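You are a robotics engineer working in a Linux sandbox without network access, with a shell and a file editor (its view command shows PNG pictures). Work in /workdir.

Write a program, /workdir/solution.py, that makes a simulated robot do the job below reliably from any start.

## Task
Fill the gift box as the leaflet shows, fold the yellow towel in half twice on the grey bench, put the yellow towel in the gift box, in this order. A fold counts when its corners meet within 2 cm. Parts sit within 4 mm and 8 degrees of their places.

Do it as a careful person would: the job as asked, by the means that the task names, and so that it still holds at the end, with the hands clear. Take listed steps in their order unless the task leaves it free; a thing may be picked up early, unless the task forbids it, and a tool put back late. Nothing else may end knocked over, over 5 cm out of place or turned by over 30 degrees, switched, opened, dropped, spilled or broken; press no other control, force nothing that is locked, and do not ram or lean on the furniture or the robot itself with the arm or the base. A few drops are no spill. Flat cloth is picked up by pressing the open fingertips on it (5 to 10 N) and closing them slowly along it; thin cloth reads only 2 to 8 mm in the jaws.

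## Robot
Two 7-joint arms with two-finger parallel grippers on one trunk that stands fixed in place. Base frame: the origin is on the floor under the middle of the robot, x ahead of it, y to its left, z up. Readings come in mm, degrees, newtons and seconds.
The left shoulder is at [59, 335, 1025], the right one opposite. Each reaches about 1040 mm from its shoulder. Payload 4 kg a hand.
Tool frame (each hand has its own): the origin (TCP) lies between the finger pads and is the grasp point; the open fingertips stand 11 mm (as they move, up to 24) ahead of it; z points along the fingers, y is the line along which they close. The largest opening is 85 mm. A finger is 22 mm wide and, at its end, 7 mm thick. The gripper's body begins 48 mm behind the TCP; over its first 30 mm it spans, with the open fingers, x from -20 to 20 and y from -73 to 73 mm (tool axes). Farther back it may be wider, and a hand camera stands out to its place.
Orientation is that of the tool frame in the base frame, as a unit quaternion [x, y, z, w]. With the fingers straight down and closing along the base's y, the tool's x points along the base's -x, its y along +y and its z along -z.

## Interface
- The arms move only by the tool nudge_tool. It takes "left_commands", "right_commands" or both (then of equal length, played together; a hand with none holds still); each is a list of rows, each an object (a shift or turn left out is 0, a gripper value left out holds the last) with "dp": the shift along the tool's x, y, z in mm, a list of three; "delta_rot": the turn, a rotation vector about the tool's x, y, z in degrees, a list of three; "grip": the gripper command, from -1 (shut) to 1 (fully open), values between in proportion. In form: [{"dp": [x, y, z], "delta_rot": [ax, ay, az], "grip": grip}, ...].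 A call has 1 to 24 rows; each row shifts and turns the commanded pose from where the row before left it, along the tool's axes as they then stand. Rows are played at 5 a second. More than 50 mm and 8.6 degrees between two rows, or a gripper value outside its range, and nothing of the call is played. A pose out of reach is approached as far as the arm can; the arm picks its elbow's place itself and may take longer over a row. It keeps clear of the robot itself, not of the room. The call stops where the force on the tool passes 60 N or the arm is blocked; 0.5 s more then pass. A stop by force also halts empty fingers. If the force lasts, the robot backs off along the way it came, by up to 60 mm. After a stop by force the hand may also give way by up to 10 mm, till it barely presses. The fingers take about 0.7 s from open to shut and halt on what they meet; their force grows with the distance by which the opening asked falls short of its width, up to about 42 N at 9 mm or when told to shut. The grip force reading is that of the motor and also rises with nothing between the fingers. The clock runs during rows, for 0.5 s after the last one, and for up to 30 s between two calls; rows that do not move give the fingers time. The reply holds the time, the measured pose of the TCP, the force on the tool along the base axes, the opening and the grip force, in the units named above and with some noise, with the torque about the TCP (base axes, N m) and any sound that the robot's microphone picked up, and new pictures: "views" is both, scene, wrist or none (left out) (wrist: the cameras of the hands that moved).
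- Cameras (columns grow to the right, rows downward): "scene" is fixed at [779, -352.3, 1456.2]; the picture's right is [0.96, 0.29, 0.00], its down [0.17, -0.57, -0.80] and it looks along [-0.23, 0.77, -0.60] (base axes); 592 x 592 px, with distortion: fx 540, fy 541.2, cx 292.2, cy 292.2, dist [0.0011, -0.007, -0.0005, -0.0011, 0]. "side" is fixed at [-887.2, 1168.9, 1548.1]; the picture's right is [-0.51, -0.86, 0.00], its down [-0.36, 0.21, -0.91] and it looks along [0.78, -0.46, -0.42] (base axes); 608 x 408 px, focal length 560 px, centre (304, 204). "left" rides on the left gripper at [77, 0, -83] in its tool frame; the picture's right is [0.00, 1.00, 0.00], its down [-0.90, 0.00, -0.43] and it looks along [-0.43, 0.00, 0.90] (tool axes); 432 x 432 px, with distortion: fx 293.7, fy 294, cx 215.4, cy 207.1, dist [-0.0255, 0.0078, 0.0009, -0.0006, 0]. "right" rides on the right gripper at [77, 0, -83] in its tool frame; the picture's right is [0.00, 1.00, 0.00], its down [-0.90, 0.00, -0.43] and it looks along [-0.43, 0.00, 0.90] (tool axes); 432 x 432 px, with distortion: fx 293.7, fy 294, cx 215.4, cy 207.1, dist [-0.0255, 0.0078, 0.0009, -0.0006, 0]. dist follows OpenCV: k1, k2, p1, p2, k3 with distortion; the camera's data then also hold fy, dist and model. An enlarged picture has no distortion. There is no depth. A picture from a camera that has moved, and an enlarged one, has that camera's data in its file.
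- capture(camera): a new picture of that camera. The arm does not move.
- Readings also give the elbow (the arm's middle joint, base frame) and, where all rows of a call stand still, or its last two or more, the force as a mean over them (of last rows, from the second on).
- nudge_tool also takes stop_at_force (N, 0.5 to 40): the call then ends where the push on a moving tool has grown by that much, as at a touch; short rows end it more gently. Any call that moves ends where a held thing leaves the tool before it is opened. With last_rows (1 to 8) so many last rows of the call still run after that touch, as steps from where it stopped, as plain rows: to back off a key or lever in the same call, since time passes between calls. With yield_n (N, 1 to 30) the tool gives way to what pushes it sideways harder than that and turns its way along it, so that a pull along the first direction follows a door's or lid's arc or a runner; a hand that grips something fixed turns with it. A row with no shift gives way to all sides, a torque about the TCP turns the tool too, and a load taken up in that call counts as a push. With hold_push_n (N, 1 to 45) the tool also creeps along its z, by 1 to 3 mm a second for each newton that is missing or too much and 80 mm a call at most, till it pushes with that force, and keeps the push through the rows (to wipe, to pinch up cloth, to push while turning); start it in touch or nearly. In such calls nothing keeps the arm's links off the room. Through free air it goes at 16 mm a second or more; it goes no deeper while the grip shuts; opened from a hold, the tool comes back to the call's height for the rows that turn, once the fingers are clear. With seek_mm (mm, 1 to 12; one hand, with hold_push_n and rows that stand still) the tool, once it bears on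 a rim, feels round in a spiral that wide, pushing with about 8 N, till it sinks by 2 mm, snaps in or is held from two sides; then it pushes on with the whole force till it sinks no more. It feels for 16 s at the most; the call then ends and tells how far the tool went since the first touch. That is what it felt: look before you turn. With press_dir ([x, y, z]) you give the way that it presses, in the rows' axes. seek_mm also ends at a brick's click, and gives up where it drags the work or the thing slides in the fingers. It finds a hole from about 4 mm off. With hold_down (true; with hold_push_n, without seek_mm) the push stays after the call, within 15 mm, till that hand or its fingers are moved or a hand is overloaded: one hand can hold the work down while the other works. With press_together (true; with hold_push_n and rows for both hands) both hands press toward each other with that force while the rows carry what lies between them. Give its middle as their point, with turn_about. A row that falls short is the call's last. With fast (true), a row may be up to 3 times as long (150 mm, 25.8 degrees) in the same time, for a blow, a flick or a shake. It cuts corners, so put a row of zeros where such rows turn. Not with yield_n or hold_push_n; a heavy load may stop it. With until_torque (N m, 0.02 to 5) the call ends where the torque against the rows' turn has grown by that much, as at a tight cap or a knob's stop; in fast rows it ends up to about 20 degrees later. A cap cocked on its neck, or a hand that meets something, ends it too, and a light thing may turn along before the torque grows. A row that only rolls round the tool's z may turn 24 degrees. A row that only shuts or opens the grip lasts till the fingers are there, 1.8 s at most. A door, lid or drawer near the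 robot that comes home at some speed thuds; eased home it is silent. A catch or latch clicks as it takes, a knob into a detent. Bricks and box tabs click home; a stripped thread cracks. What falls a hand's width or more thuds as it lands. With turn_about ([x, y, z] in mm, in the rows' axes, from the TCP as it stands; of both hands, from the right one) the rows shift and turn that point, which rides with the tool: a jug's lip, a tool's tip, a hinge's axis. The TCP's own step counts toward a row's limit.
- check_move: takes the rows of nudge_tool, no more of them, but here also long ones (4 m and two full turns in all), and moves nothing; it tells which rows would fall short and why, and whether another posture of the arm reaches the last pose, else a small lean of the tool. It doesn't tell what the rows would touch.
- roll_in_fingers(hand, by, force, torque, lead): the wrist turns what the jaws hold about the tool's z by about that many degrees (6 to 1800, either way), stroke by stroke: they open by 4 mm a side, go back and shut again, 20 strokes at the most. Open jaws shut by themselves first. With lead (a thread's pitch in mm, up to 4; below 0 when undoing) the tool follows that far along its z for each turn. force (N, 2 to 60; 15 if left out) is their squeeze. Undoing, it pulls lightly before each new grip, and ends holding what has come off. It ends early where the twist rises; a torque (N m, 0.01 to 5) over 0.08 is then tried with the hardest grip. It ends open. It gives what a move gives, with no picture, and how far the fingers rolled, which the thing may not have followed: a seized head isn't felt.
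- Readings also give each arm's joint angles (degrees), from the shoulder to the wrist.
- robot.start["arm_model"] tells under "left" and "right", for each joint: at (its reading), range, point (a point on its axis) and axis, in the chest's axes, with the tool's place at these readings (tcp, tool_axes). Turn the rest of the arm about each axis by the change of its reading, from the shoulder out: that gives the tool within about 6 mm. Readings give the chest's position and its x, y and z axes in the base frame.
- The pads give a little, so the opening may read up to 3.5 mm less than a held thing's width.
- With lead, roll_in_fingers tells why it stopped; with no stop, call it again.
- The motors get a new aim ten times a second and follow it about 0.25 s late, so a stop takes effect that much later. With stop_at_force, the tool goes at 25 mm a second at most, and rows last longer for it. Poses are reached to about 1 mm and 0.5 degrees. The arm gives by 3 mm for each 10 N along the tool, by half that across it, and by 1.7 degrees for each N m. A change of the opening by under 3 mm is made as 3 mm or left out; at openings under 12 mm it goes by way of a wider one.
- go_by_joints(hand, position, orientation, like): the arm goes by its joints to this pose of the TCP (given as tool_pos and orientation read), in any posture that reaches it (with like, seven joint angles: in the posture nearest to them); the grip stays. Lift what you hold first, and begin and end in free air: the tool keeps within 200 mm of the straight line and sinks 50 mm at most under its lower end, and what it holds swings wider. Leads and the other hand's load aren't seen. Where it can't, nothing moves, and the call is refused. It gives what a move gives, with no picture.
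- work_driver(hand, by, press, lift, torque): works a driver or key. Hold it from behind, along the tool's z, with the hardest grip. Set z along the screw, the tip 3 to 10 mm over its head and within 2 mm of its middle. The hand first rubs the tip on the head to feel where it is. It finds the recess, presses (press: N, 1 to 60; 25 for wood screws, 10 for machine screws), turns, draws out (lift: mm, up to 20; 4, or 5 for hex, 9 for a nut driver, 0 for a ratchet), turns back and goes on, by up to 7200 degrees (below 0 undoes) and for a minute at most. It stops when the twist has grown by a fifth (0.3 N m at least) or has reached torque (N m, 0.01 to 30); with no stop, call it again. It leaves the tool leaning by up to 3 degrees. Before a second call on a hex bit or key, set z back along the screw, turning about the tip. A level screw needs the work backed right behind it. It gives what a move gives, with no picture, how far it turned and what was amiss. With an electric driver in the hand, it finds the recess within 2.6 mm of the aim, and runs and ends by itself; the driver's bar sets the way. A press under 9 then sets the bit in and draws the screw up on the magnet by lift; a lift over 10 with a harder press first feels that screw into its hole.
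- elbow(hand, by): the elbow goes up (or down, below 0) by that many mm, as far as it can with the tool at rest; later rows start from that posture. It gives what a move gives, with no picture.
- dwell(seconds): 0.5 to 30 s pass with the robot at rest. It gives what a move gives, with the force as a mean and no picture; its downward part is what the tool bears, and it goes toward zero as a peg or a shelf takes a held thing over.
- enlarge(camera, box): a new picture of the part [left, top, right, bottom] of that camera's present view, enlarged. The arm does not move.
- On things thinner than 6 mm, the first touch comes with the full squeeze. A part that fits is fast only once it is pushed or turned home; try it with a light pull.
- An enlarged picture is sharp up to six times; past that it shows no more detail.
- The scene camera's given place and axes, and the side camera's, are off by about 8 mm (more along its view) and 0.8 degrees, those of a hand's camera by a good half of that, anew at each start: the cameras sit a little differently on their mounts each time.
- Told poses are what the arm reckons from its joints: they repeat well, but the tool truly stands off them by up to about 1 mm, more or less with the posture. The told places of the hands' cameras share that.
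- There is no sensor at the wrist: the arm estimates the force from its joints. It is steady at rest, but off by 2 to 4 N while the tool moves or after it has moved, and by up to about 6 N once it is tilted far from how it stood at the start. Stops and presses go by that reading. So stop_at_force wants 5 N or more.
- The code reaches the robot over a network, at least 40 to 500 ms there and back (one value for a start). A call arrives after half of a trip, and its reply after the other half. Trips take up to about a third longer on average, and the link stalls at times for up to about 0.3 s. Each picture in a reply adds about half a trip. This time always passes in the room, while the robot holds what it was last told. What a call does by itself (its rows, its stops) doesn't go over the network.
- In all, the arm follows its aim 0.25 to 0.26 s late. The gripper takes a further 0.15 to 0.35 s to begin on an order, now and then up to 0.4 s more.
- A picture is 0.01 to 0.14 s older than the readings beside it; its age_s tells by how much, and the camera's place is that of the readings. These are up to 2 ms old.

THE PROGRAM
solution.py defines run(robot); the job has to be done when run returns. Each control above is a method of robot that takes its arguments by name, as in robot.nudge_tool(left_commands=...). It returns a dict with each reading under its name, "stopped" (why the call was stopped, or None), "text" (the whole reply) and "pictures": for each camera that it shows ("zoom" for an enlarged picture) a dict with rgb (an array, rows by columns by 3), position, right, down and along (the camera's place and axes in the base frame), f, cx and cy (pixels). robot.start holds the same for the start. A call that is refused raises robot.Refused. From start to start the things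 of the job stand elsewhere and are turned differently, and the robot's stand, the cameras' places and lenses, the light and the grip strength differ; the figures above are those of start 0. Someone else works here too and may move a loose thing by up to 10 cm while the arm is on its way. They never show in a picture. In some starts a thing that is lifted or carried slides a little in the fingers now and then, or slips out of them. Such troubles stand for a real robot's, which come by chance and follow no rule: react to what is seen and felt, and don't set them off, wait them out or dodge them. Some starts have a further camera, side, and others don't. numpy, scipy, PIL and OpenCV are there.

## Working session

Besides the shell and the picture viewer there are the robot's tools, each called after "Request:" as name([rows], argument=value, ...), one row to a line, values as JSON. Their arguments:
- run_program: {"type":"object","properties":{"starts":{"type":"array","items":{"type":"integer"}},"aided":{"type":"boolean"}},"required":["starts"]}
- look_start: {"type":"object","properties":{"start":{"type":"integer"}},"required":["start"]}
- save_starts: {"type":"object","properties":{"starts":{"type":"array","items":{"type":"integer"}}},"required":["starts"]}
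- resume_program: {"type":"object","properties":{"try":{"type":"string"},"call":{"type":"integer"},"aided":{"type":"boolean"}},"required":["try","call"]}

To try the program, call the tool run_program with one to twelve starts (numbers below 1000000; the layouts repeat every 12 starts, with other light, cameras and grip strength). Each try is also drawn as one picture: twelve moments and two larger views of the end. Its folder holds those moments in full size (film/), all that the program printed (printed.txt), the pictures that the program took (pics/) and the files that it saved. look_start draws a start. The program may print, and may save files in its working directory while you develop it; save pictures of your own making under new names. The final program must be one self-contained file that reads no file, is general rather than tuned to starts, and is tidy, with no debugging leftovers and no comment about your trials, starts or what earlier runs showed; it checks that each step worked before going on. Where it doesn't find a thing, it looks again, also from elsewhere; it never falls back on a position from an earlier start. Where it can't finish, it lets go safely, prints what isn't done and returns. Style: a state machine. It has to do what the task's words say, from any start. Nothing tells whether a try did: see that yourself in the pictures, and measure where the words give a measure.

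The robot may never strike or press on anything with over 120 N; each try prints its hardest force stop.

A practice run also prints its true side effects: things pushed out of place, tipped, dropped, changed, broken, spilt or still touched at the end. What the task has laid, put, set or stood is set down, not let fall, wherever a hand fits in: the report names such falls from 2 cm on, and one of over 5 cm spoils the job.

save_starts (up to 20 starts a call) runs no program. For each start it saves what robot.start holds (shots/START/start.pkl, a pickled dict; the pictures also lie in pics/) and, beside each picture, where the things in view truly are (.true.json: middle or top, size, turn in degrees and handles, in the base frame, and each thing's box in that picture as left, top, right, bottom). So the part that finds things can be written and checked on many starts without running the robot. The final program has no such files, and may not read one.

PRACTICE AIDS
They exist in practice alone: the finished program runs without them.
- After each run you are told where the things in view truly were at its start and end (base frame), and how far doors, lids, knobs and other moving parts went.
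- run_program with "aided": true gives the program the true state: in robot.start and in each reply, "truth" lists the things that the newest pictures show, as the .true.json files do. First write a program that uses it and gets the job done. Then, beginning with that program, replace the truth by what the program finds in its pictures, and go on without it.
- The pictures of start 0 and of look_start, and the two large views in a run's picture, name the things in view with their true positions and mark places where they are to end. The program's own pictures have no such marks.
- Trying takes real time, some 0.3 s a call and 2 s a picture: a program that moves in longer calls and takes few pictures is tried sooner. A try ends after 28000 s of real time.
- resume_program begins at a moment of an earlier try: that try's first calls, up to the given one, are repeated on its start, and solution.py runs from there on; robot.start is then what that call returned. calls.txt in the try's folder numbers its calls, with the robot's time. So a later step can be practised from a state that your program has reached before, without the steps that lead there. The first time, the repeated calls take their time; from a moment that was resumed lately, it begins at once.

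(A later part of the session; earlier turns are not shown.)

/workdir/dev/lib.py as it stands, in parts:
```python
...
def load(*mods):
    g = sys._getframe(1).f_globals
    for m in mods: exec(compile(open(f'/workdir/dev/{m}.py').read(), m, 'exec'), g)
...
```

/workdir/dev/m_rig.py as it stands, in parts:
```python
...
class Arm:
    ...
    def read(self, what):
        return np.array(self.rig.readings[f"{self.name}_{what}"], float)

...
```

```bash
cd /workdir/dev; cat m_job.py; cat m_hand.py
```

```text
# ---------------------------------------------------------------- the job

MOST_STEPS, MOST_SETBACKS = 260, 36


class Job:
    """The state machine. Each state does one step, checks it, and returns the next state."""

    def __init__(self, robot):
        self.rig = Rig(robot, BENCH)
        self.packing, self.cloth = Packing(self.rig), None
        self.plan = self.ring = self.hem = self.laid = None
        self.rounds = self.retaken = self.spreads = self.folds = 0
        self.towel_in = False

    def run(self):
        state, setbacks = self.prepare, []
        for _ in range(MOST_STEPS):
            note('STATE', state.__name__)  #D
            try:
                state = state()
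            except Exception as trouble:
                note('TROUBLE', state.__name__, trouble if isinstance(trouble, Trouble) else traceback.format_exc())  #D
                print(f"Setback in {state.__name__}: {trouble}.")
                setbacks.append(trouble)
                state = self.recovery(state, trouble)
            if state is None or len(setbacks) > MOST_SETBACKS:
                break
        if state:
            self.let_go()
            print(f"Stopped. Not done: {'; '.join(self.undone()) or 'the last check'}. Last setback: {(setbacks or ['none'])[-1]}.")
        else:
            print("Done: the parts are in their places, and the towel lies folded twice in the box.")

    def undone(self):
        left = [f"the {part.title} is not in its place" for part in PARTS if part not in self.packing.seated]
        return left + ["the towel is not folded twice"] * (self.folds < 2) + ["the towel is not in the box"] * (not self.towel_in)

    def recovery(self, state, trouble):
        """The state that follows a setback in this one."""
        if state in (self.prepare, self.prepare_right):
            return self.prepare
        if self.packing.held:
            return {self.put_in: self.aim_again, self.put_down: self.lower_here}.get(state, self.put_down)
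        if self.cloth:
            return self.part_arms if isinstance(trouble, Blocked) else self.free_hands
        return self.look_again

    def let_go(self):
        """Sets down what the hands hold, and lifts them clear."""
        for step in (self.put_down, self.lower_here):
                if self.packing.held:
                    step()
            self.cloth.set_down() if self.cloth else self.packing.back_off()

    # Filling the box

    def prepare(self):
        self.rig.travel(self.rig.right, RIGHT_PARKED)
        self.packing.find_box()
        self.packing.box = self.packing.calibrate(self.rig.left)
        return self.prepare_right

    def prepare_right(self):
        self.packing.see_board()
        self.packing.calibrate(self.rig.right)
        self.rig.travel(self.rig.right, RIGHT_PARKED)
        return self.choose

    def look_again(self):
        self.packing.back_off()
        self.packing.take_stock()
        return self.choose

    def choose(self):
        packing = self.packing
        part = packing.next_part()
        if part is None:
            return self.check_parts
        if part not in packing.loose:
            packing.take_stock()
            return self.choose
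        self.plan = packing.plan(part)
        return self.take

    def take(self):
        part, move, into_pocket = self.plan
        try:
            self.packing.take(part, move)
        except Trouble:
            self.packing.shun(part, move.grasp)
            raise
        return self.put_in if into_pocket else self.set_aside

    def put_in(self):
        self.packing.insert(self.plan[1].put, 0.6)
        return self.choose

    def aim_again(self):
        """Finds the box anew with the part in the hand, and tries its pocket once more."""
        packing = self.packing
        packing.shun(packing.part, self.plan[1].grasp)
        packing.back_off()
        packing.find_box()
        reach = packing.way_to(alike(packing.part, packing.box * seat(packing.part)))
        if reach is None:
            return self.put_down
        packing.insert(reach, 0.28)
        return self.choose

    def set_aside(self):
        self.packing.set_aside(self.plan[1].put)
        return self.choose

    def put_down(self):
        self.packing.back_off()
        self.packing.put_down()
        return self.choose

    def lower_here(self):
        self.packing.lower_here()
        return self.choose

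    def check_parts(self):
        self.packing.check_box()
        if self.packing.next_part():
            return self.choose
        return None if self.towel_in else self.find_lane

    # Opening the towel out

    def find_lane(self):
        packing = self.packing
        packing.take_stock()
        packing.heap = []
        self.cloth = Cloth(self.rig, packing.box, packing.board, packing.obstacles())
        return self.look_at_towel

    def part_arms(self):
        self.cloth.part_arms()
        return self.free_hands

    def free_hands(self):
        """Sets the towel down after a setback. Folds that the hands did not disturb are kept."""
        if self.cloth.busy():
            self.folds = 0
        self.cloth.set_down()
        return (self.look_at_towel, self.check_once, self.check_twice)[self.folds]

    def look_at_towel(self):
        self.folds = 0
        self.cloth.stand_by()
        self.ring = self.cloth.survey()
        self.hem = near_hem(self.ring)
        note('NEAR', self.hem and np.array(self.hem), cs(self.rig))  #D
        if self.hem is None:
            return self.take_corners
        return self.fold_once if max(end[1] for end in self.hem) < 44 and min(end[1] for end in self.hem) > 5 else self.slide_forward

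    def take_ends(self):
        """The left hand lifts the towel by a tip, and the right one takes the end that hangs lowest."""
        cloth = self.cloth
        self.rounds, self.spreads, self.folds = self.rounds + 1, 0, 0
        pinch = cloth.best_tip(self.ring) if self.rounds % 5 and len(cloth.missed) < 3 else None
        cloth.pinch({cloth.left: pinch or cloth.pinch_top(self.ring)})
        cloth.pinch({cloth.right: cloth.wipe_end(short=pinch is None)})
        return self.spread

    def take_corners(self):
        """Takes a towel that is nearly open by two corners at once, where they lie free; not twice in a row."""
        pinches = self.cloth.front_corners(self.ring) if self.spreads and self.retaken < self.rounds else None
        if pinches is None:
            return self.take_ends
        self.retaken, self.spreads = self.rounds, 1
        self.cloth.pinch(pinches)
        return self.spread

    def spread(self):
        """Stretches the towel; lays it flat if it hangs by a short hem, else the left hand goes on to the next corner."""
        cloth = self.cloth
        width = cloth.stretch()
        if width < SHORT + 5 and self.spreads:
            cloth.lay_flat(width)
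            return self.look_at_towel
        cloth.lay_wide(width)
        self.spreads += 1
        pinch = cloth.next_corner() if self.spreads < 3 else None
        if pinch is None:
            cloth.lay_aside()
            return self.look_at_towel
        cloth.pinch({cloth.left: pinch})
        return self.spread

    def slide_forward(self):
        self.cloth.slide_forward(*self.hem)
        return self.look_at_towel

    # Folding it and putting it in

    def fold_once(self):
        half = self.cloth.take_hem(*self.hem)
        hem = self.cloth.lay_half(half) or self.cloth.lay_half(half)
        if hem is None:
            raise Trouble("the towel's lower half does not lie flat")
        self.cloth.fold_down(half, hem)
        return self.check_once

    def check_once(self):
        self.cloth.stand_by()
        self.ring = self.cloth.survey(z=7.0)
        sheet = Oblong(self.ring)
        if not sheet.measures(ONCE_FOLDED):
            return self.take_ends
        self.folds = 1
        return self.fold_twice

    def fold_twice(self):
        self.cloth.fold_again(self.ring)
        self.folds = 2
        self.ring = self.ring - 70 * ALONG
        return self.check_twice

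    def check_twice(self):
        self.rig.travel(self.rig.right, RIGHT_PARKED)
        self.ring = self.cloth.see_stack(self.ring[:, 0].mean())
        stack = Oblong(self.ring)
        if not stack.measures(TWICE_FOLDED):
            self.folds = 0
            return self.check_once
        return self.put_towel_in if self.cloth.is_at_edge(stack) else self.slide_to_edge

    def slide_to_edge(self):
        self.cloth.slide_to_edge(Oblong(self.ring))
        self.ring = self.ring + (self.cloth.edge.p[0] - self.ring[:, 0].mean()) * ALONG
        return self.check_twice

    def put_towel_in(self):
        self.packing.find_box()
        self.laid, way = self.cloth.take_stack(Oblong(self.ring), self.packing.box * BAY)
        self.folds = 0
        self.cloth.lay_in(self.laid, way)
        return self.check_towel

    def check_towel(self):
        view = self.packing.find_box()
        self.ring = outline(view, 18.0)
        inside = (np.abs((self.packing.box * BAY).local(self.ring)[:, :2]) < BAY_SIZE / 2 + 10).all()
        stack = Oblong(self.laid.local(self.ring))
        note('INSIDE', inside, np.abs((self.packing.box * BAY).local(self.ring)[:, :2]).max(axis=0))  #D
        self.towel_in = stack.measures(TWICE_FOLDED, 20.0) and inside
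        if not self.towel_in:
            return self.take_out
        self.folds, self.cloth = 2, None
        return self.check_parts

    def take_out(self):
        self.cloth.pinch({self.rig.left: self.cloth.pinch_top(self.ring)})
        return self.free_hands


def run(robot):
    Job(robot).run()


# ---------------------------------------------------------------- the hand's shape

def finger_reach(opening):
    """How far the fingertips stand ahead of the tool's origin."""
    return 24 - 13 * (opening / 85) ** 2.6


def finger_pieces(opening):
    """The corners of convex pieces that hold the fingers, their links and the palm, in the tool's frame."""
    w, reach = opening / 2, finger_reach(opening)
    sections = [(11, w, w + 7.5, reach), (11, w, w + 14, reach - 37), (14, w - 4, w + 32, reach - 46), (20, 8, max(w + 32, 62), -65), (20, 0, 66, -90)]
    rings = [np.array([[a * x, y, z] for a, y in ((-1, near), (1, near), (1, far), (-1, far))]) for x, near, far, z in sections]
    fingers = [np.vstack(pair) * [1, side, 1] for pair in zip(rings, rings[1:]) for side in (-1, 1)]
    return fingers + [Solid((40, 76, 42)).corners() - 69 * UP]


@functools.lru_cache(None)
def hand_points(opening):
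    """Points all over the hand, its camera and the wrist, in the tool's frame."""
    def block(low, high, step):
        size = np.subtract(high, low)
        return Solid(size + step).skin(step)[0].clip(-size / 2, size / 2) + np.add(low, high) / 2

    points = []
    for piece, step in zip(finger_pieces(opening), (5, 5, 8, 8, 11, 11, 12, 12)):
        a, b = piece[:4], piece[4:]
        for t in np.linspace(0, 1, 1 + math.ceil(abs(a[0, 2] - b[0, 2]) / step)):
            ring = a + t * (b - a)
            points += [np.linspace(p, q, math.ceil(norm(q - p) / step), endpoint=False) for p, q in zip(ring, np.roll(ring, 1, axis=0))]
    points += [block((-20, -38, -80), (20, 38, -48), 12), block((62, -18, -126), (102, 18, -78), 12), block((-56, -21, -130), (-30, 21, -86), 12),
               block((40, -47, -166), (82, 47, -128), 16), Solid((82, 82, 70), 82).skin(13)[0] - 113 * UP, Solid((92, 92, 200), 92).skin(22)[0] - 245 * UP]
    return np.vstack(points)


def hands_gap(a, b):
    """How near hands at these two poses come to each other, up to 60 mm."""
    points = hand_points(60)[::2]
    return min(60.0, spatial.cKDTree(a.apply(points)).query(b.apply(points), distance_upper_bound=60)[0].min())


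def clearance(points, obstacles, enough=12.0):
    """How near these points come to the bench or to any of the solids, up to `enough`."""
    gap = min(enough, points[:, 2].min() + 1.5)
    for solid, pose in obstacles:
        near = points[np.abs(points - pose.p).max(axis=1) < norm(solid.half) + gap]
        if len(near) and gap > 0:
            gap = min(gap, solid.distance(pose.local(near)).min())
    return gap
```

```bash
cd /workdir/dev; cat m_pack.py
```

```text
# ---------------------------------------------------------------- filling the box

RIGHT_PARKED = Pose([400.0, -350.0, 260.0], tool_down(75))
SURVEY_SIDES = (((-15, 18), (195, 18), (250, 20)), ((30, 22), (150, 22), (90, -15)))
# Where to try in turn, across and along the fingers' closing line, while a part comes down on its pocket's rim.
PROBES = [(0, 0), (0, 0), (1.5, 0), (-1.5, 0), (0, 1.4), (0, -1.4), (3, 0), (-3, 0), (1.8, 1.5), (-1.8, -1.5), (1.8, -1.5), (-1.8, 1.5), (4.5, 0), (-4.5, 0)]


class Packing:
    """The left hand's work on the parts, and what is known about the things on the bench."""

    def __init__(self, rig):
        self.rig, self.arm = rig, rig.left
        self.box = self.board = None
        self.leaflet, self.heap, self.loose, self.seated, self.cleared = [], [], {}, [], []
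        self.part = self.held = self.width = None
        self.grasps = {part: grasps(part) for part in PARTS}

    def poses(self):
        return {**self.loose, **{part: self.box * seat(part) for part in self.seated}}

    def obstacles(self, but=None):
        board = [(solid, self.board * Pose(middle)) for solid, middle in Board.pieces]
        heap = [(solid, pose) for solid, pose in self.heap if but not in self.loose or solid.distance(pose.local(self.loose[but].p)) > 15]
        others = [(part.solid, pose) for part, pose in self.poses().items() if part is not but]
        return self.leaflet + heap + board + box_obstacles(self.box) + others

    def next_part(self):
        return next((part for part in PARTS if part not in self.seated), None)

    # Looking

    def look_from(self, target, side, tilt, distance, arm=None):
        arm = arm or self.arm
        self.rig.travel(arm, viewpoint(arm, np.array(target, float), side, tilt, distance), opening=None if self.held else 85.0)
        return self.rig.look(arm.name, steady=True)

    def overview(self, x, y):
        return self.look_from([x, y, 0], 90, -17, 520)

    def see_board(self):
        return self.overview(self.board.p[0] if self.board else self.arm.kin.shoulder[0] - 75, 220)

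    def in_view(self, view, box):
        """Which of the insert's edge points show, with neither the fingers nor a part before them."""
        bodies = [(box * seat(part)).apply(np.maximum(part.solid.corners(), [-99, -99, POCKET_DEPTH - part.solid.half[2]]) * [1.04, 1.04, 1])
                  for part in self.seated]
        mask = behind_fingers(view) | painted(view, bodies, 1)
        if self.held:
            mask |= painted(view, [(view.tool * self.held).apply(self.part.solid.corners())], 5)
        pixels = view.project(box.apply(EDGE_POINTS))
        return view.inside(pixels, 6) & (sample(mask.astype(np.float32), pixels[None])[0] < 0.1)

    def find_box(self):
        for x, y in ([self.box.p[:2]] if self.box else []) + [(300, 230), (420, 200), (150, 200), (350, 120)]:
            view = self.overview(x, y)
            box = find_box(view, self.in_view, self.seated, self.box)
            if box:
                self.box = box
                note('BOX', box.p, azimuth(box.R[:, 0]))  #D
                return view
        raise Trouble("the gift box was not found")

    def see_box(self, reaches, least):
        """Corrects the box's pose from where the hand is; `least` is the share of its edges that has to agree."""
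        view = self.rig.look("left", steady=True)
        box, share, count = fit_box([view], self.box, self.in_view, reaches=reaches)
        note('SEEBOX', f'{share:.2f} of {count}', (box.p - self.box.p), azimuth(self.box.R.T @ box.R[:, 0]) * 10)  #D
        if count > 50 and share < least:
            raise Trouble("the box is not where it was")
        if share * count > 30 and share > 0.5:
            self.box = box
        return view

    def calibrate(self, arm):
        """Learns from views all round the insert how this hand's camera sits on its mount; returns the box's pose."""
        insert = self.box.apply([-92, 0, INSERT_TOP])
        outward = azimuth(insert - arm.kin.shoulder)
        views = [self.look_from(insert, outward + side, tilt, 380, arm) for side, tilt in ((90, -35), (90, 20), (0, -25), (-90, 20), (-90, -35))]
        box = fit_box(views, self.box, self.in_view, calibrate=True, reaches=(10.0, 6.0, 3.0, 1.5, 1.2))[0]
        shares = [fit_box([view], box, self.in_view, reaches=(1.5,))[1] for view in views]
        note('CALIB' if arm is self.arm else 'RCAL', np.round(shares, 2).tolist(), box.p, azimuth(box.R[:, 0]), views[0].mount[:3], np.degrees(views[0].mount[3:]) * 10)  #D
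        if min(shares) < 0.3:
            views[0].mount[:] = 0
            raise Trouble("the views of the box do not agree")
        return box

    def survey(self, parts, x, sides, overview=None, least=1.25):
        """Looks at the bench round x from three sides, and notes the poses of the parts that fit with at least this merit."""
        region = (x - 290, -50, 4), (x + 290, 440, 125)
        wholes, closeups = [overview or self.overview(x, 220)], {part: [] for part in parts}
        for side, tilt in sides:
            view = self.look_from([x, 190, 30], side, tilt, 400)
            wholes.append(view)
            for part in parts:
                for spot in blobs(wholes, part, *region, count=3 if part.colour == "black" else 1):
                    if view.inside(view.project(spot), 10):
                        closeups[part].append(self.rig.look_at("left", spot, 60))
        for part in parts:
            best = least, None, None
            for spot in blobs(wholes, part, *region, count=3):
                near = [view for view in closeups[part] if view.inside(view.project(spot), 70)]
                if len(near) > 1 and best[0] < 1.3:
                    best = max(best, (*best_fit(wholes, near, part, spot), near), key=lambda fit: fit[0])
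            _, pose, near = best
            if pose:
                self.note_part(part, at_rest(near, part, pose), near)
                note('PART', part.colour, best[0] * 100, self.poses()[part].p, self.poses()[part].R[:, 2] * 100, true_error(self.rig, part, self.poses()[part]))  #D
        return wholes

    def note_part(self, part, pose, views):
        """Notes a part as in its place or as loose. The top of a box is its lettered end."""
        there = (self.box * seat(part)).inverse() * pose
        if norm(there.p) < 9 and angle_between(there.R[:, 2], UP) < 12:
            self.seated.append(part)
        else:
            self.loose[part] = pose if part.solid.foot or lettering(views, part, pose) > 0 else pose * OVER

    def take_stock(self):
        """Finds the board, what else is in the way, and the parts whose places are not known."""
        def missing():
            return [part for part in PARTS if part not in self.poses()]

        view = self.see_board()
        x = view.on_level(view.c, 0)[0]
        self.loose = {part: pose for part, pose in self.loose.items() if not is_gone(view, part, pose)}
        wholes = self.survey(missing(), x, SURVEY_SIDES[0], view, 1.15) if missing() else [view]
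        self.board = Board().find(wholes) or self.board
        if self.board is None:
            raise Trouble("the board was not found")
        self.leaflet, self.heap = leaflet_obstacle(view) or self.leaflet, heap_obstacle(view) or self.heap
        for x, sides, least in ((x, 1, 1.15), (x + 280, 0, 1.25), (self.box.p[0], 0, 1.25), (x - 120, 1, 1.15),
                                (x + 280, 1, 1.2), (self.box.p[0] + 100, 1, 1.2), (x, 0, 1.0)):
            if self.next_part() in missing():
                self.survey(missing(), x, SURVEY_SIDES[sides], least=least)
        if self.next_part() in missing():
            raise Trouble(f"the {self.next_part().title} was not found")

    def check_box(self):
        """Looks again at the parts that were put in, closely at those that seem amiss."""
        view = self.find_box()
        doubtful = [part for part in self.seated if not self.sits(view, part)]
        self.seated = [part for part in self.seated if part not in doubtful]
        for sides in SURVEY_SIDES:
            doubtful = [part for part in doubtful if part not in self.poses()]
            if doubtful:
                self.survey(doubtful, self.box.apply([-92, 0, 0])[0], sides, view)

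    def sits(self, view, part):
        pose = self.box * seat(part)
        seen, _ = refine([view], part, pose, np.diag([0.5, 0.5, 4.0, 0.05, 0.05, 0.01]), 0.3, (4.0, 3.0, 2.0, 1.2))
        note('SITS', part.colour, np.round(agreement(view, part, pose), 2).tolist(), seen.p - pose.p, turn_between(seen.R, pose.R))  #D
        return not is_gone(view, part, pose) and norm(seen.p - pose.p) < 11 and turn_between(seen.R, pose.R) < 12

    # Taking

    def plan(self, part):
        """What to move next so that this part can go in: a part, its Move, and whether that leads into the pocket."""
        pose, obstacles = self.loose[part], self.obstacles(part)
        direct = plan_move(self.arm, part, self.grasps[part], pose, alike(part, self.box * seat(part)), obstacles)
        if direct and direct.cost < 6.8:
            return part, direct, True
        aside = plan_aside(self.arm, part, self.grasps[part], pose, obstacles)
        if direct and (aside is None or aside.cost > direct.cost - 1):
            return part, direct, True
        if aside:
            return part, aside, False
        for other in sorted(self.loose, key=lambda other: norm(self.loose[other].p - pose.p))[1:4]:
            if norm(self.loose[other].p - pose.p) < 150 and self.cleared.count((part, other)) < 2:
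                aside = plan_aside(self.arm, other, self.grasps[other], self.loose[other], self.obstacles(other))
                if aside:
                    self.cleared.append((part, other))
                    return other, aside, False
        del self.loose[part]
        raise Trouble(f"the hand cannot get at the {part.title}")

    def shun(self, part, failed):
        """Makes grasps like one that has failed less likely to be chosen again."""
        for grasp in self.grasps[part]:
            grasp.cost += 1.0 * (abs(grasp.tilt - failed.tilt) < 20)

    def has_moved(self, view, part, pose):
        """Whether both the part's colour and, at a closer look, its edges are gone from its place."""
        return is_gone(view, part, pose) and refine([self.rig.look_at("left", pose.p, 48)], part, pose, 0.2 * SLIDING, slack=0.0)[1] < 0.25

    def check_loose(self):
        view = self.rig.look("left", steady=True)
        for part in [part for part, pose in self.loose.items() if self.has_moved(view, part, pose)]:
            del self.loose[part]
            raise Trouble(f"the {part.title} is not where it was")

    def take(self, part, move):
        """Grips the part as planned, if the last looks find all as it was, and lifts it."""
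        rig, arm, reach, planned = self.rig, self.arm, move.take, self.loose[part]
        rig.travel(arm, reach.above, [reach.pose], opening=reach.opening)
        self.check_loose()
        pose, edges = refine([rig.look_at("left", planned.p, 48)], part, planned, 0.5 * SLIDING, slack=0.0)
        note('TAKE', part.colour, f'cost {move.cost:.1f} tilt {move.grasp.tilt} down {move.grasp.down} open {reach.opening} edges {edges:.2f}', pose.p - planned.p, true_error(rig, part, pose))  #D
        if edges < 0.22:
            del self.loose[part]
            raise Trouble(f"the {part.title} is not where it was")
        reach = Reach(pose * planned.inverse() * reach.pose, reach.opening, (reach.above.p - reach.pose.p)[2])
        fingertips = reach.pose.apply(hand_points(reach.opening))[:, 2].min()
        rig.go({arm: [reach.raised(max(25, pose.apply(part.solid.corners())[:, 2].max() + 12 - fingertips))]}, speed=120.0)
        self.check_loose()
        del self.loose[part]
        if rig.move({arm: [reach.pose]}, speed=25.0, stop_at_force=7):
            raise Trouble(f"the fingers met something on their way to the {part.title}")
        rig.grip([arm], move.grasp.width - 5)
        note('GRIP', arm.width, 'for', move.grasp.width, arm.read('finger_force'), arm.force, arm.pose.p - reach.pose.p)  #D
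        if not -3.8 < arm.width - move.grasp.width < 2:
            rig.grip([arm], reach.opening)
            raise Trouble(f"the fingers did not close on the {part.title} as they should")
        self.part, self.width = part, move.grasp.width
        self.held = arm.pose.inverse() * pose.shifted(reach.pose.R[:, 1] * (reach.pose.R[:, 1] @ (arm.pose.p - reach.pose.p)))
        self.carry([reach.raised(35), reach.above], speed=100.0)

    def check_hold(self):
        if self.arm.width < self.width - 3.8:
            self.held = None
            raise Trouble(f"the {self.part.title} slipped from the fingers")

    def carry(self, poses, **options):
        why = self.rig.move({self.arm: poses}, **options)
        self.check_hold()
        if why:
            raise Trouble(f"the {self.part.title} could not be carried on ({why})")

    # Putting

    def see_hold(self, way, doubt):
        part, tool = self.part, self.arm.pose
        pose = tool * self.held
        seen = in_fingers(self.rig.look_at("left", pose.p, part.solid.half[2] + 16), part, pose, way, doubt)
        note('HELD prior', true_error(self.rig, part, pose), 'fit', true_error(self.rig, part, seen))  #D
        self.held = tool.inverse() * seen

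    def way_to(self, goals):
        """The hand's way to the best of these places for the held part and that place; None if there is none."""
        put = plan_put(self.arm, self.part, self.held.inverse(), self.width, goals, self.obstacles(), self.arm.joints)
        return put and put[1]

    def insert(self, reach, least):
        """Sets the held part into its pocket; `least` is the share of the box's edges that has to be where expected."""
        rig, arm, part = self.rig, self.arm, self.part
        goal = min(alike(part, seat(part)), key=lambda pose: turn_between(self.box.R @ pose.R, (reach.pose * self.held).R))
        if part.solid.foot:
            goal = Pose(goal.p, frame(UP, self.box.R.T @ (reach.pose * self.held).R[:, 0]))

        def over(height, probe=(0, 0)):
            pose = (self.box * goal * self.held.inverse()).shifted(height * UP)
            return pose.shifted(probe[0] * np.cross(pose.R[:, 1], UP) + probe[1] * pose.R[:, 1])

        def lower(probe):
            self.carry([over(POCKET_DEPTH + 5, probe)], speed=40.0)
            rig.move({arm: [over(-12, probe)]}, speed=14.0, stop_at_force=6)
            self.check_hold()
            note('IN', probe, self.box.R.T @ (arm.pose.p - over(0).p), arm.force)  #D
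            return (arm.pose.p - over(0).p)[2]

        rig.travel(arm, reach.above, [reach.pose])
        self.check_hold()
        self.see_box((8.0, 4.0, 2.0, 1.2), least)
        self.see_hold(UP, 0.12)
        self.carry([over(POCKET_DEPTH + 55), over(POCKET_DEPTH + 14)], speed=70.0)
        self.see_box((3.0, 1.5, 1.0), 0.28)
        for probe in PROBES:
            height = lower(probe)
            if height < POCKET_DEPTH - 7:
                break
            if height > POCKET_DEPTH - 2:
                self.held = arm.pose.inverse() * (arm.pose * self.held).shifted((POCKET_DEPTH - height) * UP)
            self.carry([arm.pose.shifted(10 * UP)], speed=40.0)
            self.see_box((3.0, 1.5, 1.0), 0.28)
            self.see_hold(np.cross(arm.pose.R[:, 1], UP), 0.04)
        else:
            self.carry([over(POCKET_DEPTH + 70)], speed=70.0)
            raise Trouble(f"the {part.title} does not go into its pocket")
        self.release(reach.opening)
        self.seated.append(part)
        if not self.sits(self.see_box((3.0, 1.5, 1.0), 0.0), part):
            self.check_box()

    def release(self, opening):
        reach = Reach(self.arm.pose, opening, 90)
        self.rig.grip([self.arm], opening)
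        self.held = None
        self.rig.move({self.arm: [reach.raised(35), reach.above]}, speed=100.0)

    def set_aside(self, reach):
        """Sets the held part down on the bench."""
        rig, arm, goal = self.rig, self.arm, reach.pose * self.held
        rig.travel(arm, reach.above, [reach.pose])
        self.check_hold()
        rig.look("left", steady=True)
        self.see_hold(goal.R[:, 2], 0.12)
        pose = goal * self.held.inverse()
        self.carry([pose.shifted(18 * UP)], speed=80.0)
        rig.move({arm: [pose.shifted(-10 * UP)]}, speed=14.0, stop_at_force=5)
        note('ASIDE', arm.pose.p - pose.p, arm.force)  #D
        self.loose[self.part] = goal
        self.release(reach.opening)

    def put_down(self):
        """Frees the hand of the part it holds, at any free spot."""
        pose = self.arm.pose * self.held
        for lying in (False, True):
            for spot in free_spots(pose.p, self.obstacles()):
                reach = self.way_to(resting_places(self.part, pose, spot, lying))
                if reach:
                    return self.set_aside(reach)
        return self.lower_here()

    def lower_here(self):
        """Lowers the held part straight down over the bench until it bears, and lets go."""
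        pose = self.arm.pose * self.held
        self.rig.move({self.arm: [self.arm.pose.shifted(max(0.0, 60 - pose.p[1]) * heading(90))]}, speed=80.0)
        self.rig.move({self.arm: [self.arm.pose.shifted(-pose.p[2] * UP)]}, speed=20.0, stop_at_force=5)
        self.release(self.width + 12)

    def back_off(self):
        """Lifts the hand straight out from among the things."""
        if self.arm.pose.p[2] < 150:
            reach = Reach(self.arm.pose, 0, 90)
            self.rig.move({self.arm: [reach.raised(35), reach.above]}, speed=80.0)
```

```bash
cd /workdir/dev; cat lo; cat lg; ls ../tries 2>/dev/null | tail -8; ls .. ; cat lib.py; cat x_base.py; cat mx; cat mj
```

```text
#!/bin/bash
# lo RUNDIR from to [width] [drop-pattern]: notes of one try between two call numbers
awk -v a=$2 -v b=$3 '{n=substr($1,2)+0} n>=a && n<=b' /workdir/runs/$1/log.txt | grep -v '  \. \|stops so far\|STATE' | grep -v "${5:-zzzz}" | sed 's/\.0\b//g; s/, /,/g' | cut -c1-${4:-170}
#!/bin/bash
r=$1; shift; cd /workdir
for d in $(ls -d runs/${r}_*); do echo == $d; grep -v '  \. \|^  File\|^    \|^$\|^Traceback' $d/log.txt | grep "${1:-.}" | sed 's/\.0\b//g; s/, /,/g' | cut -c1-${2:-170}; done
__pycache__
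dev
old
pics
runs
shots
solution.py
start0
v
import pickle, glob, json, sys, os
def load(*mods):
    g = sys._getframe(1).f_globals
    for m in mods: exec(compile(open(f'/workdir/dev/{m}.py').read(), m, 'exec'), g)
def pic(path):
    import cv2, numpy as np
    d = json.load(open(path[:-4] + '.json')); d['rgb'] = cv2.imread(path)[..., ::-1].copy(); return d
def views(run, cam=None):
    """(call number, picture dict, reply) of each captured picture of a run"""
    d = glob.glob(f'/workdir/runs/{run}')[0]; log = pickle.load(open(d + '/log.pkl', 'rb'))
    acc = {}
    for i, (n, k, r) in enumerate(log): acc = {**acc, **r}; log[i] = (n, k, acc)
    caps = [(i, c, r) for i, (n, k, r) in enumerate(log) if i for c in r['pictures']]
    fs = sorted(glob.glob(d + '/pics/*.png'), key=lambda f: int(os.path.basename(f).split('_')[0]))[-len(caps):]
    return {i: (pic(f), r) for f, (i, c, r) in zip(fs, caps) if cam in (None, c)}
def wrist(V, k, m, cam='left'):
    g = sys._getframe(1).f_globals; base = g['BENCH'].inverse(); p, r = V[k]
    return g['View'](p, cam, base, m, base * g['Pose'](r[cam + '_tool_pos'], g['Rotation'].from_quat(r[cam + '_orientation']).as_matrix()))
def things(s):
    T = {}
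    for f in sorted(glob.glob(f'/workdir/shots/{s}/pics/*.true.json')):
        for t in json.load(open(f))['things']:
            if 'centre' in t: T[t['name'].split()[0]] = t
    return T
def data30(s):
    """overview, calibration, survey views, zooms {name: [views]} of run 030"""
    import numpy as np
    g = sys._getframe(1).f_globals; base = g['BENCH'].inverse(); m = np.zeros(6)
    V = views(f'030_start{s}'); names = [l.split()[3] for l in open(f'/workdir/runs/030_start{s}/log.txt') if 'ZOOM' in l]; full, zooms = [], {}
    for k in sorted(V):
        p, r = V[k]; T = base * g['Pose'](r['left_tool_pos'], g['Rotation'].from_quat(r['left_orientation']).as_matrix())
        if p['f'] < 300: full.append(g['View'](p, 'left', base, m, T))
        else: zooms.setdefault(names.pop(0), []).append(g['View'](p, 'left', base, m, T, full[-1]))
    return full[:2], full[2:7], full[7:], zooms
def replay(run):
    """{call: View} of a run's left/right pictures, with the calibrated mount taken from the log"""
    import numpy as np, re
    g = sys._getframe(1).f_globals; base = g['BENCH'].inverse(); m = np.zeros(6); out = {}; whole = {}
    for l in open(f'/workdir/runs/{run}/log.txt'):
        if 'CALIB' in l: a, b = re.findall(r'\[([^\[\]]*)\]', l)[-2:]; m[:3] = eval(a); m[3:] = np.radians(eval(b)) / 10
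    for l in open(f'/workdir/runs/{run}/log.txt'):
        if 'MOUNTED' in l: m[:] = eval(l[l.index('MOUNTED') + 8:])
    log = pickle.load(open(f'/workdir/runs/{run}/log.pkl', 'rb'))
    for k, (p, r) in views(run).items():
        cam = log[k][1].get('camera'); hand = cam in ('left', 'right')
        T = base * g['Pose'](r[cam + '_tool_pos'], g['Rotation'].from_quat(r[cam + '_orientation']).as_matrix()) if hand else None
        out[k] = g['View'](p, cam, base, m if cam == 'left' else np.zeros(6), T, whole.get(cam) if log[k][0] == 'enlarge' else None, r[cam + '_width'] if hand else None)
        out[k].truth = {t['name'].split()[0]: t for t in r.get('truth', []) if 'centre' in t}
        if log[k][0] != 'enlarge': whole[cam] = out[k]
    return out

def recal(V):
    """recalibrates the mount of a replay with the present box model"""
    g = sys._getframe(1).f_globals; base = g['BENCH'].inverse(); cal = [V[k] for k in sorted(V) if k <= 19][-5:]; t = cal[-1].truth['gift']
    return g['fit_box'](cal, g['Pose'](g['at_height'](base.apply(t['centre']), 0), g['turn'](g['UP'], t['yaw'] + 45.)), lambda v, b: v.inside(v.project(b.apply(g['EDGE_POINTS'])), 6) & ~g['sample'](g['behind_fingers'](v).astype('f'), v.project(b.apply(g['EDGE_POINTS']))[None])[0].astype(bool), True, (6., 3., 1.5, 1.))[0]
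MOUNTS = {-46: ([4.9774, 4.0327, -3.0233, -0.0062, 0.0022, 0.0009], None)}
def deg(p, r): return [*p, *np.radians(r) / 10]
MOUNTS[129] = deg([1.3,-4.6,5.9], [-3.4,0.6,2.3]), deg([3.1,0.3,5.8], [0.2,2.3,0])
def I(x): return str(np.round(x).astype(int).tolist()).replace(' ', '')
def S(s, tag, *arms):
    line = f"{tag} {s.rig.robot.clock:.0f} " + ' '.join(f'{a.name[0].upper()}{I(s.grasp(a))}w{a.width:.1f}' for a in arms) + ' ' + gaps(s.rig, 2)
    note(line); print(line)
def true_pose(rig, name):
    t = truth(rig, name); p = rig.base.apply(t['centre']); return Pose(level(p), turn(UP, t['yaw'] + 45))
def begin(robot, key):
    rig = Rig(robot, BENCH); rig.look('scene')
    box = true_pose(rig, 'gift box'); board = true_pose(rig, 'keepsake board') if truth(rig, 'keepsake board') else Pose([-304, 180, 0])
    s = Cloth(rig, box, board, box_obstacles(box) + [(solid, board * Pose(m)) for solid, m in Board.pieces])
    for arm in (rig.left, rig.right):
        if arm.width < 15: arm.opening = 0.0
    s.box = box; rig.mounts['left'][:] = MOUNTS[key][0]; note('MOUNTED', [float(v) for v in MOUNTS[key][0]])
    if MOUNTS[key][1] is not None: rig.mounts['right'][:] = MOUNTS[key][1]
    return s
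#!/bin/sh
/workdir/dev/mk m_col.py m_out.py m_box.py m_part.py m_hand.py m_plan.py m_pack.py m_cloth.py x_base.py "$@"
#!/bin/sh
# dev build of the whole job; extra files (overrides) go after m_job.py
/workdir/dev/mk m_col.py m_out.py m_box.py m_part.py m_hand.py m_plan.py m_pack.py m_cloth.py m_job.py "$@"
```

```bash
cd /workdir/dev; cat d_rec.py; cat mk; cat > t_j.py <<'E'
import pickle, sys, numpy as np
run, a, b = sys.argv[1], int(sys.argv[2]), int(sys.argv[3])
log = pickle.load(open(f'/workdir/runs/{run}/log.pkl','rb'))
for i,(n,k,r) in enumerate(log):
    if a<=i<=b:
        s = f"{i} {n} "
        if n=='go_by_joints': s+= f"pos {np.round(k['position']).tolist()} like {np.round(k['like']).astype(int).tolist()} "
        if 'left_joint angles' in r and n in('go_by_joints','nudge_tool','elbow'): s+= 'q '+str(np.round(r['left_joint angles']).astype(int).tolist())
        if 'refused' in r: s+= ' REF '+str(r['refused'])[:200]
        print(s.replace(', ',',')[:260])
E
python3 t_j.py 044_start68 140 166; ./lo 044_start68 140 170
```

```text
import pickle, time as _time, traceback
class TimeUp(BaseException): pass
class Recorder:
    def __init__(s, robot):
        s._r, s.start, s.Refused, s.log, s.n = robot, robot.start, robot.Refused, [], 0
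        s.log.append(('start', {}, s.strip(robot.start))); s.t0 = _time.time()
        s.f = open('log.txt', 'w'); s.clock = 0
    def strip(s, r):
        r = dict(r); r['pictures'] = {k: {a: b for a, b in p.items() if a != 'rgb'} for k, p in r.get('pictures', {}).items()}
        return r
    def note(s, *a):
        s.f.write(f'[{s.n} {s.clock:.1f}] ' + ' '.join(str(np.round(x, 1).tolist()) if isinstance(x, (np.ndarray, float)) else str(x) for x in a) + '\n'); s.f.flush()
    def __getattr__(s, name):
        def f(**kw):
            t = _time.time()
            if t - s.t0 > globals().get('REAL_LIMIT', 1300): raise TimeUp()
            try: r = getattr(s._r, name)(**kw)
            except s.Refused as e:
                s.note('REFUSED', name, str(e)[:300]); raise
            s.n += 1; s.clock = r.get('clock', s.clock)
            s.log.append((name, kw, s.strip(r)))
            hands = [h for h in ('left', 'right') if h + '_commands' in kw or kw.get('hand') == h]
            msg = ' '.join(f"{h[0]}{r[h+'_tool_pos']} w{r[h+'_width']} F{r[h+'_force']} J{[round(a) for a in r[h+'_joint angles']]}" for h in hands if h + '_tool_pos' in r)
            opt = {k: v for k, v in kw.items() if not k.endswith('commands') and k not in ('position', 'orientation', 'like', 'hand')}
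            s.note('  .', name[:5], opt or '', msg, r['stopped'] or '', r.get('sound', '') or '', f'({_time.time()-t:.0f}s)')
            odd = [l for l in r['text'].split('\n') if not l.startswith(('clock', 'left_', 'right_', 'chest', 'taken')) and 'joints allow' not in l and 'stops so far' not in l and 'times; it' not in l and l != r['stopped']]
            if odd: s.note('  !', odd)
            return r
        return f
    def save(s):
        s.note('real', _time.time() - s.t0)
        pickle.dump(s.log, open('log.pkl', 'wb'))
note = None
def run(robot, _run=run):
    global note
    rec = Recorder(robot); note = rec.note
    try: _run(rec)
    except TimeUp: print('time up')
    except Exception:
        rec.note(traceback.format_exc()); print(traceback.format_exc()[-80:])
    finally: rec.save()
#!/bin/sh
cd /workdir/dev; cat m_geo.py m_kin.py m_rig.py d_exp.py "$@" d_rec.py > ../solution.py; python3 -m py_compile ../solution.py; date
140 nudge_tool q [-8,55,-20,127,-108,-90,-5]
141 dwell 
142 capture 
143 enlarge 
144 nudge_tool q [-6,69,-16,122,-104,-87,-14]
145 nudge_tool q [-6,70,-17,122,-104,-87,-15]
146 nudge_tool q [-6,70,-16,122,-104,-87,-15]
147 nudge_tool q [-7,56,-19,126,-108,-89,-6]
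148 nudge_tool q [-83,61,-87,100,-126,-96,152]
149 dwell 
150 capture 
151 enlarge 
152 nudge_tool q [-82,67,-82,104,-120,-91,149]
153 dwell 
154 capture 
155 nudge_tool q [-82,70,-78,106,-115,-86,147]
156 nudge_tool q [-82,70,-78,106,-115,-86,147]
157 nudge_tool q [-84,61,-87,101,-125,-96,152]
158 nudge_tool q [-83,56,-91,92,-131,-103,156]
159 go_by_joints pos [523.0,716.0,1012.0] like [-73,47,-78,82,-114,-76,117] q [-72,49,-78,80,-111,-77,116]
160 go_by_joints pos [678.0,772.0,1043.0] like [-63,49,-65,76,-97,-50,78] q [-62,50,-63,74,-98,-49,78]
161 go_by_joints pos [806.0,738.0,1042.0] like [-53,53,-52,72,-80,-25,38] q [-53,55,-53,70,-79,-26,38]
162 nudge_tool q [-2,43,-64,43,-119,-101,102]
163 dwell 
164 capture 
165 go_by_joints pos [873.0,317.0,1238.0] like [-5,45,-51,43,-98,-65,59] q [-4,46,-50,42,-98,-65,58]
166 go_by_joints pos [963.0,327.0,1350.0] like [-7,46,-38,43,-77,-29,15] q [-6,47,-37,42,-78,-28,15]
[143 210.1] HOLD 0.03 [-0.1,0.1,-0] 0 False
[143 210.1] HOLD 0.27 [7.9,-0.1,-2.1] 0 False
[143 210.1] HOLD 0.33 [-0.9,0,2] 6.6 False
[143 210.1] HELD prior err[3.1,0.1,6.4] tilt 0.7/5 fit err[3.1,0.1,6.4] tilt 0.7/5
[145 215] ASIDE [0.2,-0.1,6.7] [0.5,2.5,-0.3]
[151 223.4] TAKE pink cost 1.8 tilt -15 down 32 open 42 edges 0.28 [-3.6,-3.5,0] err[1.5,-4.1,-0.1] tilt 0.3/0
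[156 231.3] GRIP 20 for 20 17.5 [0.1,-0.9,-0.2] [-0.1,0.2,0.2]
[158 234.3] REFUSED go_by_joints it found no way there; nothing moved
[161 242.9] REFUSED go_by_joints it found no way there; nothing moved
[161 242.9] REFUSED go_by_joints it found no way there; nothing moved
[161 242.9] REFUSED go_by_joints it found no way there; nothing moved
[161 242.9] REFUSED go_by_joints it found no way there; nothing moved
[161 242.9] TROUBLE put_in the left arm finds no way to the place
[164 248.5] FINDBOX [(0.97,208),(0.04,222),(0.07,87),(0.94,206)]
[164 248.5] BOX [344,206,0] -1.7
[164 248.5] REFUSED go_by_joints it found no way there; nothing moved
[166 256.1] REFUSED go_by_joints it found no way there; nothing moved
[166 256.1] REFUSED go_by_joints it found no way there; nothing moved
[166 256.1] REFUSED go_by_joints it found no way there; nothing moved
[166 256.1] TROUBLE aim_again the left arm finds no way to the place
[166 256.1] REFUSED go_by_joints it found no way there; nothing moved
[166 256.1] REFUSED go_by_joints it found no way there; nothing moved
[166 256.1] REFUSED go_by_joints it found no way there; nothing moved
[166 256.1] REFUSED go_by_joints it found no way there; nothing moved
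[166 256.1] TROUBLE put_down the left arm finds no way to the place
```

```bash
cd /workdir/dev; cat m_plan.py; ls t_*.py | tr '\n' ' '
```

```text
# ---------------------------------------------------------------- choosing a grasp

CARRY_HEIGHT = 105.0


def spun(deg):
    return Pose([0, 0, 0], turn(UP, deg))


class Grasp:
    """A way to hold a part: the pads, tilted about their closing line, reach `down` from its top and `past` its axis."""

    def __init__(self, part, across, tilt, down, past):
        half, (cos, sin, _) = part.solid.half, heading(abs(tilt))
        self.tilt, self.down, self.past = tilt, down, past
        self.width = 2 * (half[0] if across else half[1])
        R = turn([0, 1, 0], tilt) @ np.diag([-1.0, 1.0, -1.0])
        tips = np.array([math.copysign(past - 11 * cos, -tilt), 0.0, half[2] - down + 11 * sin])
        axis = Pose(tips, R).local(np.outer(np.arange(-half[2], half[2]), UP))
        self.contact = int(((np.abs(axis[:, 0]) < 10) & (axis[:, 2] < -1) & (axis[:, 2] > -37)).sum())
        self.tool = spun(90 * across) * Pose(tips, R).backed(finger_reach(self.width))
        self.cost = 0.03 * abs(tilt) + 0.15 * max(0, 24 - self.contact) + 0.02 * abs(down - 30) + 0.01 * self.width


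def grasps(part):
    found = [Grasp(part, across, tilt, down, past) for across in ((0,) if part.solid.foot else (0, 1)) for tilt in range(-90, 91, 15)
             for down in (20, 25, 32, 42) if down < 1.4 * part.solid.half[2] for past in ((11,) if tilt == 0 else (7.5, 12, 16))]
    return [grasp for grasp in found if grasp.contact >= 10]


class Reach:
    """The hand's way straight down to a part and up again: the pose below, the one above, and the opening."""

    def __init__(self, pose, opening, rise):
        closing = pose.R[:, 1]
        self.pose, self.opening, self.way = pose, opening, unit(UP - closing * closing[2])
        self.above = self.raised(35).shifted((rise - 35) * UP)

    def raised(self, mm):
        return self.pose.shifted(mm * self.way)

    def clearance(self, obstacles, gap):
        for pose in (self.pose, self.raised(14), self.raised(30), self.raised(52)):
            if gap > 1:
                gap = clearance(pose.apply(hand_points(self.opening)), obstacles, gap)
        return gap


def best_reach(arm, part, tool, width, places, obstacles, margins, near=None):
    """The cheapest way to have the hand on the part at one of these places, as (cost, Reach, joint angles above it), or None.

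    `tool` is the hand's pose in the part's frame; `margins` are the gaps beside the open fingers to try, with their costs."""
    options = []
    for place in places:
        pose = place * tool
        if pose.R[2, 2] > -0.25 or abs(pose.R[2, 1]) > 0.45:
            continue
        rise = CARRY_HEIGHT - lowest(part, place)
        reach = Reach(pose, 0, rise)
        if max(arm.kin.span(pose), arm.kin.span(reach.above)) > 712:
            continue
        gap = clearance(pose.apply(hand_points(round(width))[:200]), obstacles)
        run = gap > 2 and arm.kin.follow([reach.above, pose], near)
        if run:
            options.append((0.02 * run[0] + 2 * abs(pose.R[2, 1]), gap, pose, rise, run[1][0]))
    best = None
    for cost, gap, pose, rise, joints in sorted(options, key=lambda option: option[0]):
        for margin, extra in margins:
            if best is None or cost + extra + tightness(gap) < best[0]:
                reach = Reach(pose, round(width + 2 * margin), rise)
                total = cost + extra + tightness(reach.clearance(obstacles, gap))
                if total < (best[0] if best else np.inf):
                    best = total, reach, joints
    return best


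def tightness(gap):
    return 0.1 * max(0.0, 7.0 - gap) ** 2 if gap > 2 else np.inf


def alike(part, pose):
    """The poses in which the part looks the same as in this one."""
    return [pose * spun(a) for a in range(0, 360, 15 if part.solid.foot else 180)]


class Move:
    """A plan to take a part from one pose to another."""

    def __init__(self, cost, grasp, take, put):
        self.cost, self.grasp, self.take, self.put = cost, grasp, take, put


def plan_put(arm, part, tool, width, goals, obstacles, near):
    return best_reach(arm, part, tool, width, goals, obstacles, ((4, 0.0),), near)


def plan_move(arm, part, choices, start, goals, obstacles):
    """The best Move, with one of these grasps, that takes the part from `start` to one of the goals; None if there is none."""
    best, starts = None, alike(part, start)
    for grasp in sorted(choices, key=lambda grasp: grasp.cost):
        if best and grasp.cost + 1.0 > best.cost:
            break
        take = best_reach(arm, part, grasp.tool, grasp.width, starts, obstacles, ((11, 0.0), (7, 0.6), (4, 2.0)))
        put = take and plan_put(arm, part, grasp.tool, grasp.width, goals, obstacles, take[2])
        if put and (best is None or grasp.cost + take[0] + put[0] < best.cost):
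            best = Move(grasp.cost + take[0] + put[0], grasp, take[1], put[1])
    return best


def free_spots(near, obstacles, count=3):
    """Roomy places on the bench, well apart from each other."""
    spots = np.array([[x, y, 10.0] for x in range(-400, 200, 20) for y in range(110, 310, 20)])
    room = np.min([solid.distance(pose.local(spots)) for solid, pose in obstacles], axis=0)
    spots = spots[np.argsort(0.08 * np.linalg.norm(spots - near, axis=1) - np.minimum(room, 80))]
    for _ in range(count):
        yield level(spots[0])
        spots = spots[np.linalg.norm(spots - spots[0], axis=1) > 90]


def resting_places(part, start, spot, lying):
    """The poses of the part at this spot of the bench: upright, or lying along the bench."""
    side = start.R[:, np.abs(start.R[2, :2]).argmax()]
    flat = frame(heading(0), UP) @ frame(UP, start.R.T @ side * np.sign(side[2] + 1e-6)).T
    turns = [turn(UP, a) @ flat for a in (-30, 0, 30, 150, 180, 210)] if lying else [turn(UP, a) for a in range(0, 360, 15)]
    return [Pose(spot - lowest(part, Pose([0, 0, 0], R)) * UP, R) for R in turns]


def plan_aside(arm, part, choices, start, obstacles):
    """A Move to a free spot of the bench, with the part upright if that can be done; None if there is none."""
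    for lying in (False, True):
        moves = []
        for spot in free_spots(start.p, obstacles + [(part.solid, start)]):
            moves += filter(None, [plan_move(arm, part, choices, start, resting_places(part, start, spot, lying), obstacles)])
            if moves and moves[-1].cost < 5.5:
                break
        if moves:
            return min(moves, key=lambda move: move.cost)
    return None
t_49.py t_b.py t_b2.py t_bite.py t_bk.py t_c.py t_c2.py t_c3.py t_carry.py t_cup.py t_cup2.py t_cv.py t_d.py t_d2.py t_drift.py t_f.py t_f2.py t_fb.py t_fl.py t_g.py t_g2.py t_h.py t_h2.py t_h3.py t_hem.py t_hh.py t_hh2.py t_hh3.py t_j.py t_l.py t_last.py t_lay.py t_m.py t_m2.py t_ne.py t_p.py t_q.py t_q2.py t_rc.py t_s.py t_s2.py t_sw.py t_tab.py t_v.py t_wb.py 
```

```bash
cd /workdir/dev; cat > t_flip.py <<'E'
import glob, re
for d in sorted(glob.glob('/workdir/runs/04[0-4]_*')):
    try: L = open(d+'/log.txt').read().split('\n')
    except: continue
    state=None; out=[]; prev=None; ref=0
    for l in L:
        if 'STATE' in l: state=l.split()[-1]
        if 'REFUSED go_by' in l: ref+=1
        for h,m in re.findall(r'([lr])\[[^\]]*\] w\S+ F\[[^\]]*\] J\[([^\]]*)\]', l):
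            q=eval('['+m+']')
            if q[5]<-10:
                key=(h,state)
                if key!=prev: out.append(f"{h}:{state}@{l.split()[0][1:]}({q[4]},{q[5]},{q[6]})"); prev=key
    print(d[-11:], 'ref',ref, ' '.join(out)[:420])
E
python3 t_flip.py; python3 - <<'E'
import pickle
s=pickle.load(open('/workdir/shots/0/start.pkl','rb')); print(s['arm_model']['left']['range'])
E
```

```text
/040_start1 ref 0 l:None@18(148,-81,-105)
041_start37 ref 0 
041_start39 ref 114 
041_start42 ref 0 
041_start43 ref 0 
041_start46 ref 114 
041_start47 ref 12 
042_start47 ref 0 
043_start49 ref 0 
043_start51 ref 0 
043_start54 ref 0 
043_start55 ref 0 
043_start58 ref 0 
043_start59 ref 0 
044_start60 ref 0 
044_start62 ref 13 l:put_in@213(47,-16,4) l:take@228(154,-53,-150) l:put_in@238(153,-67,-147) l:lower_here@240(116,-28,-110) l:choose@246(155,-81,-139)
044_start64 ref 0 
044_start65 ref 0 
044_start68 ref 14 l:set_aside@137(-65,-31,34) l:take@148(-126,-96,152) l:put_in@158(-131,-103,156) l:aim_again@162(-119,-101,102) l:lower_here@167(-78,-28,15)
044_start69 ref 9 l:put_in@142(-60,-16,-2) l:take@169(-171,-38,143) l:set_aside@179(-174,-58,149) l:lower_here@183(-78,-11,49)
[[-175.0, 175.0], [-126.0, 126.0], [-175.0, 175.0], [2.0, 145.0], [-175.0, 175.0], [-117.0, 117.0], [-175.0, 175.0]]
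```

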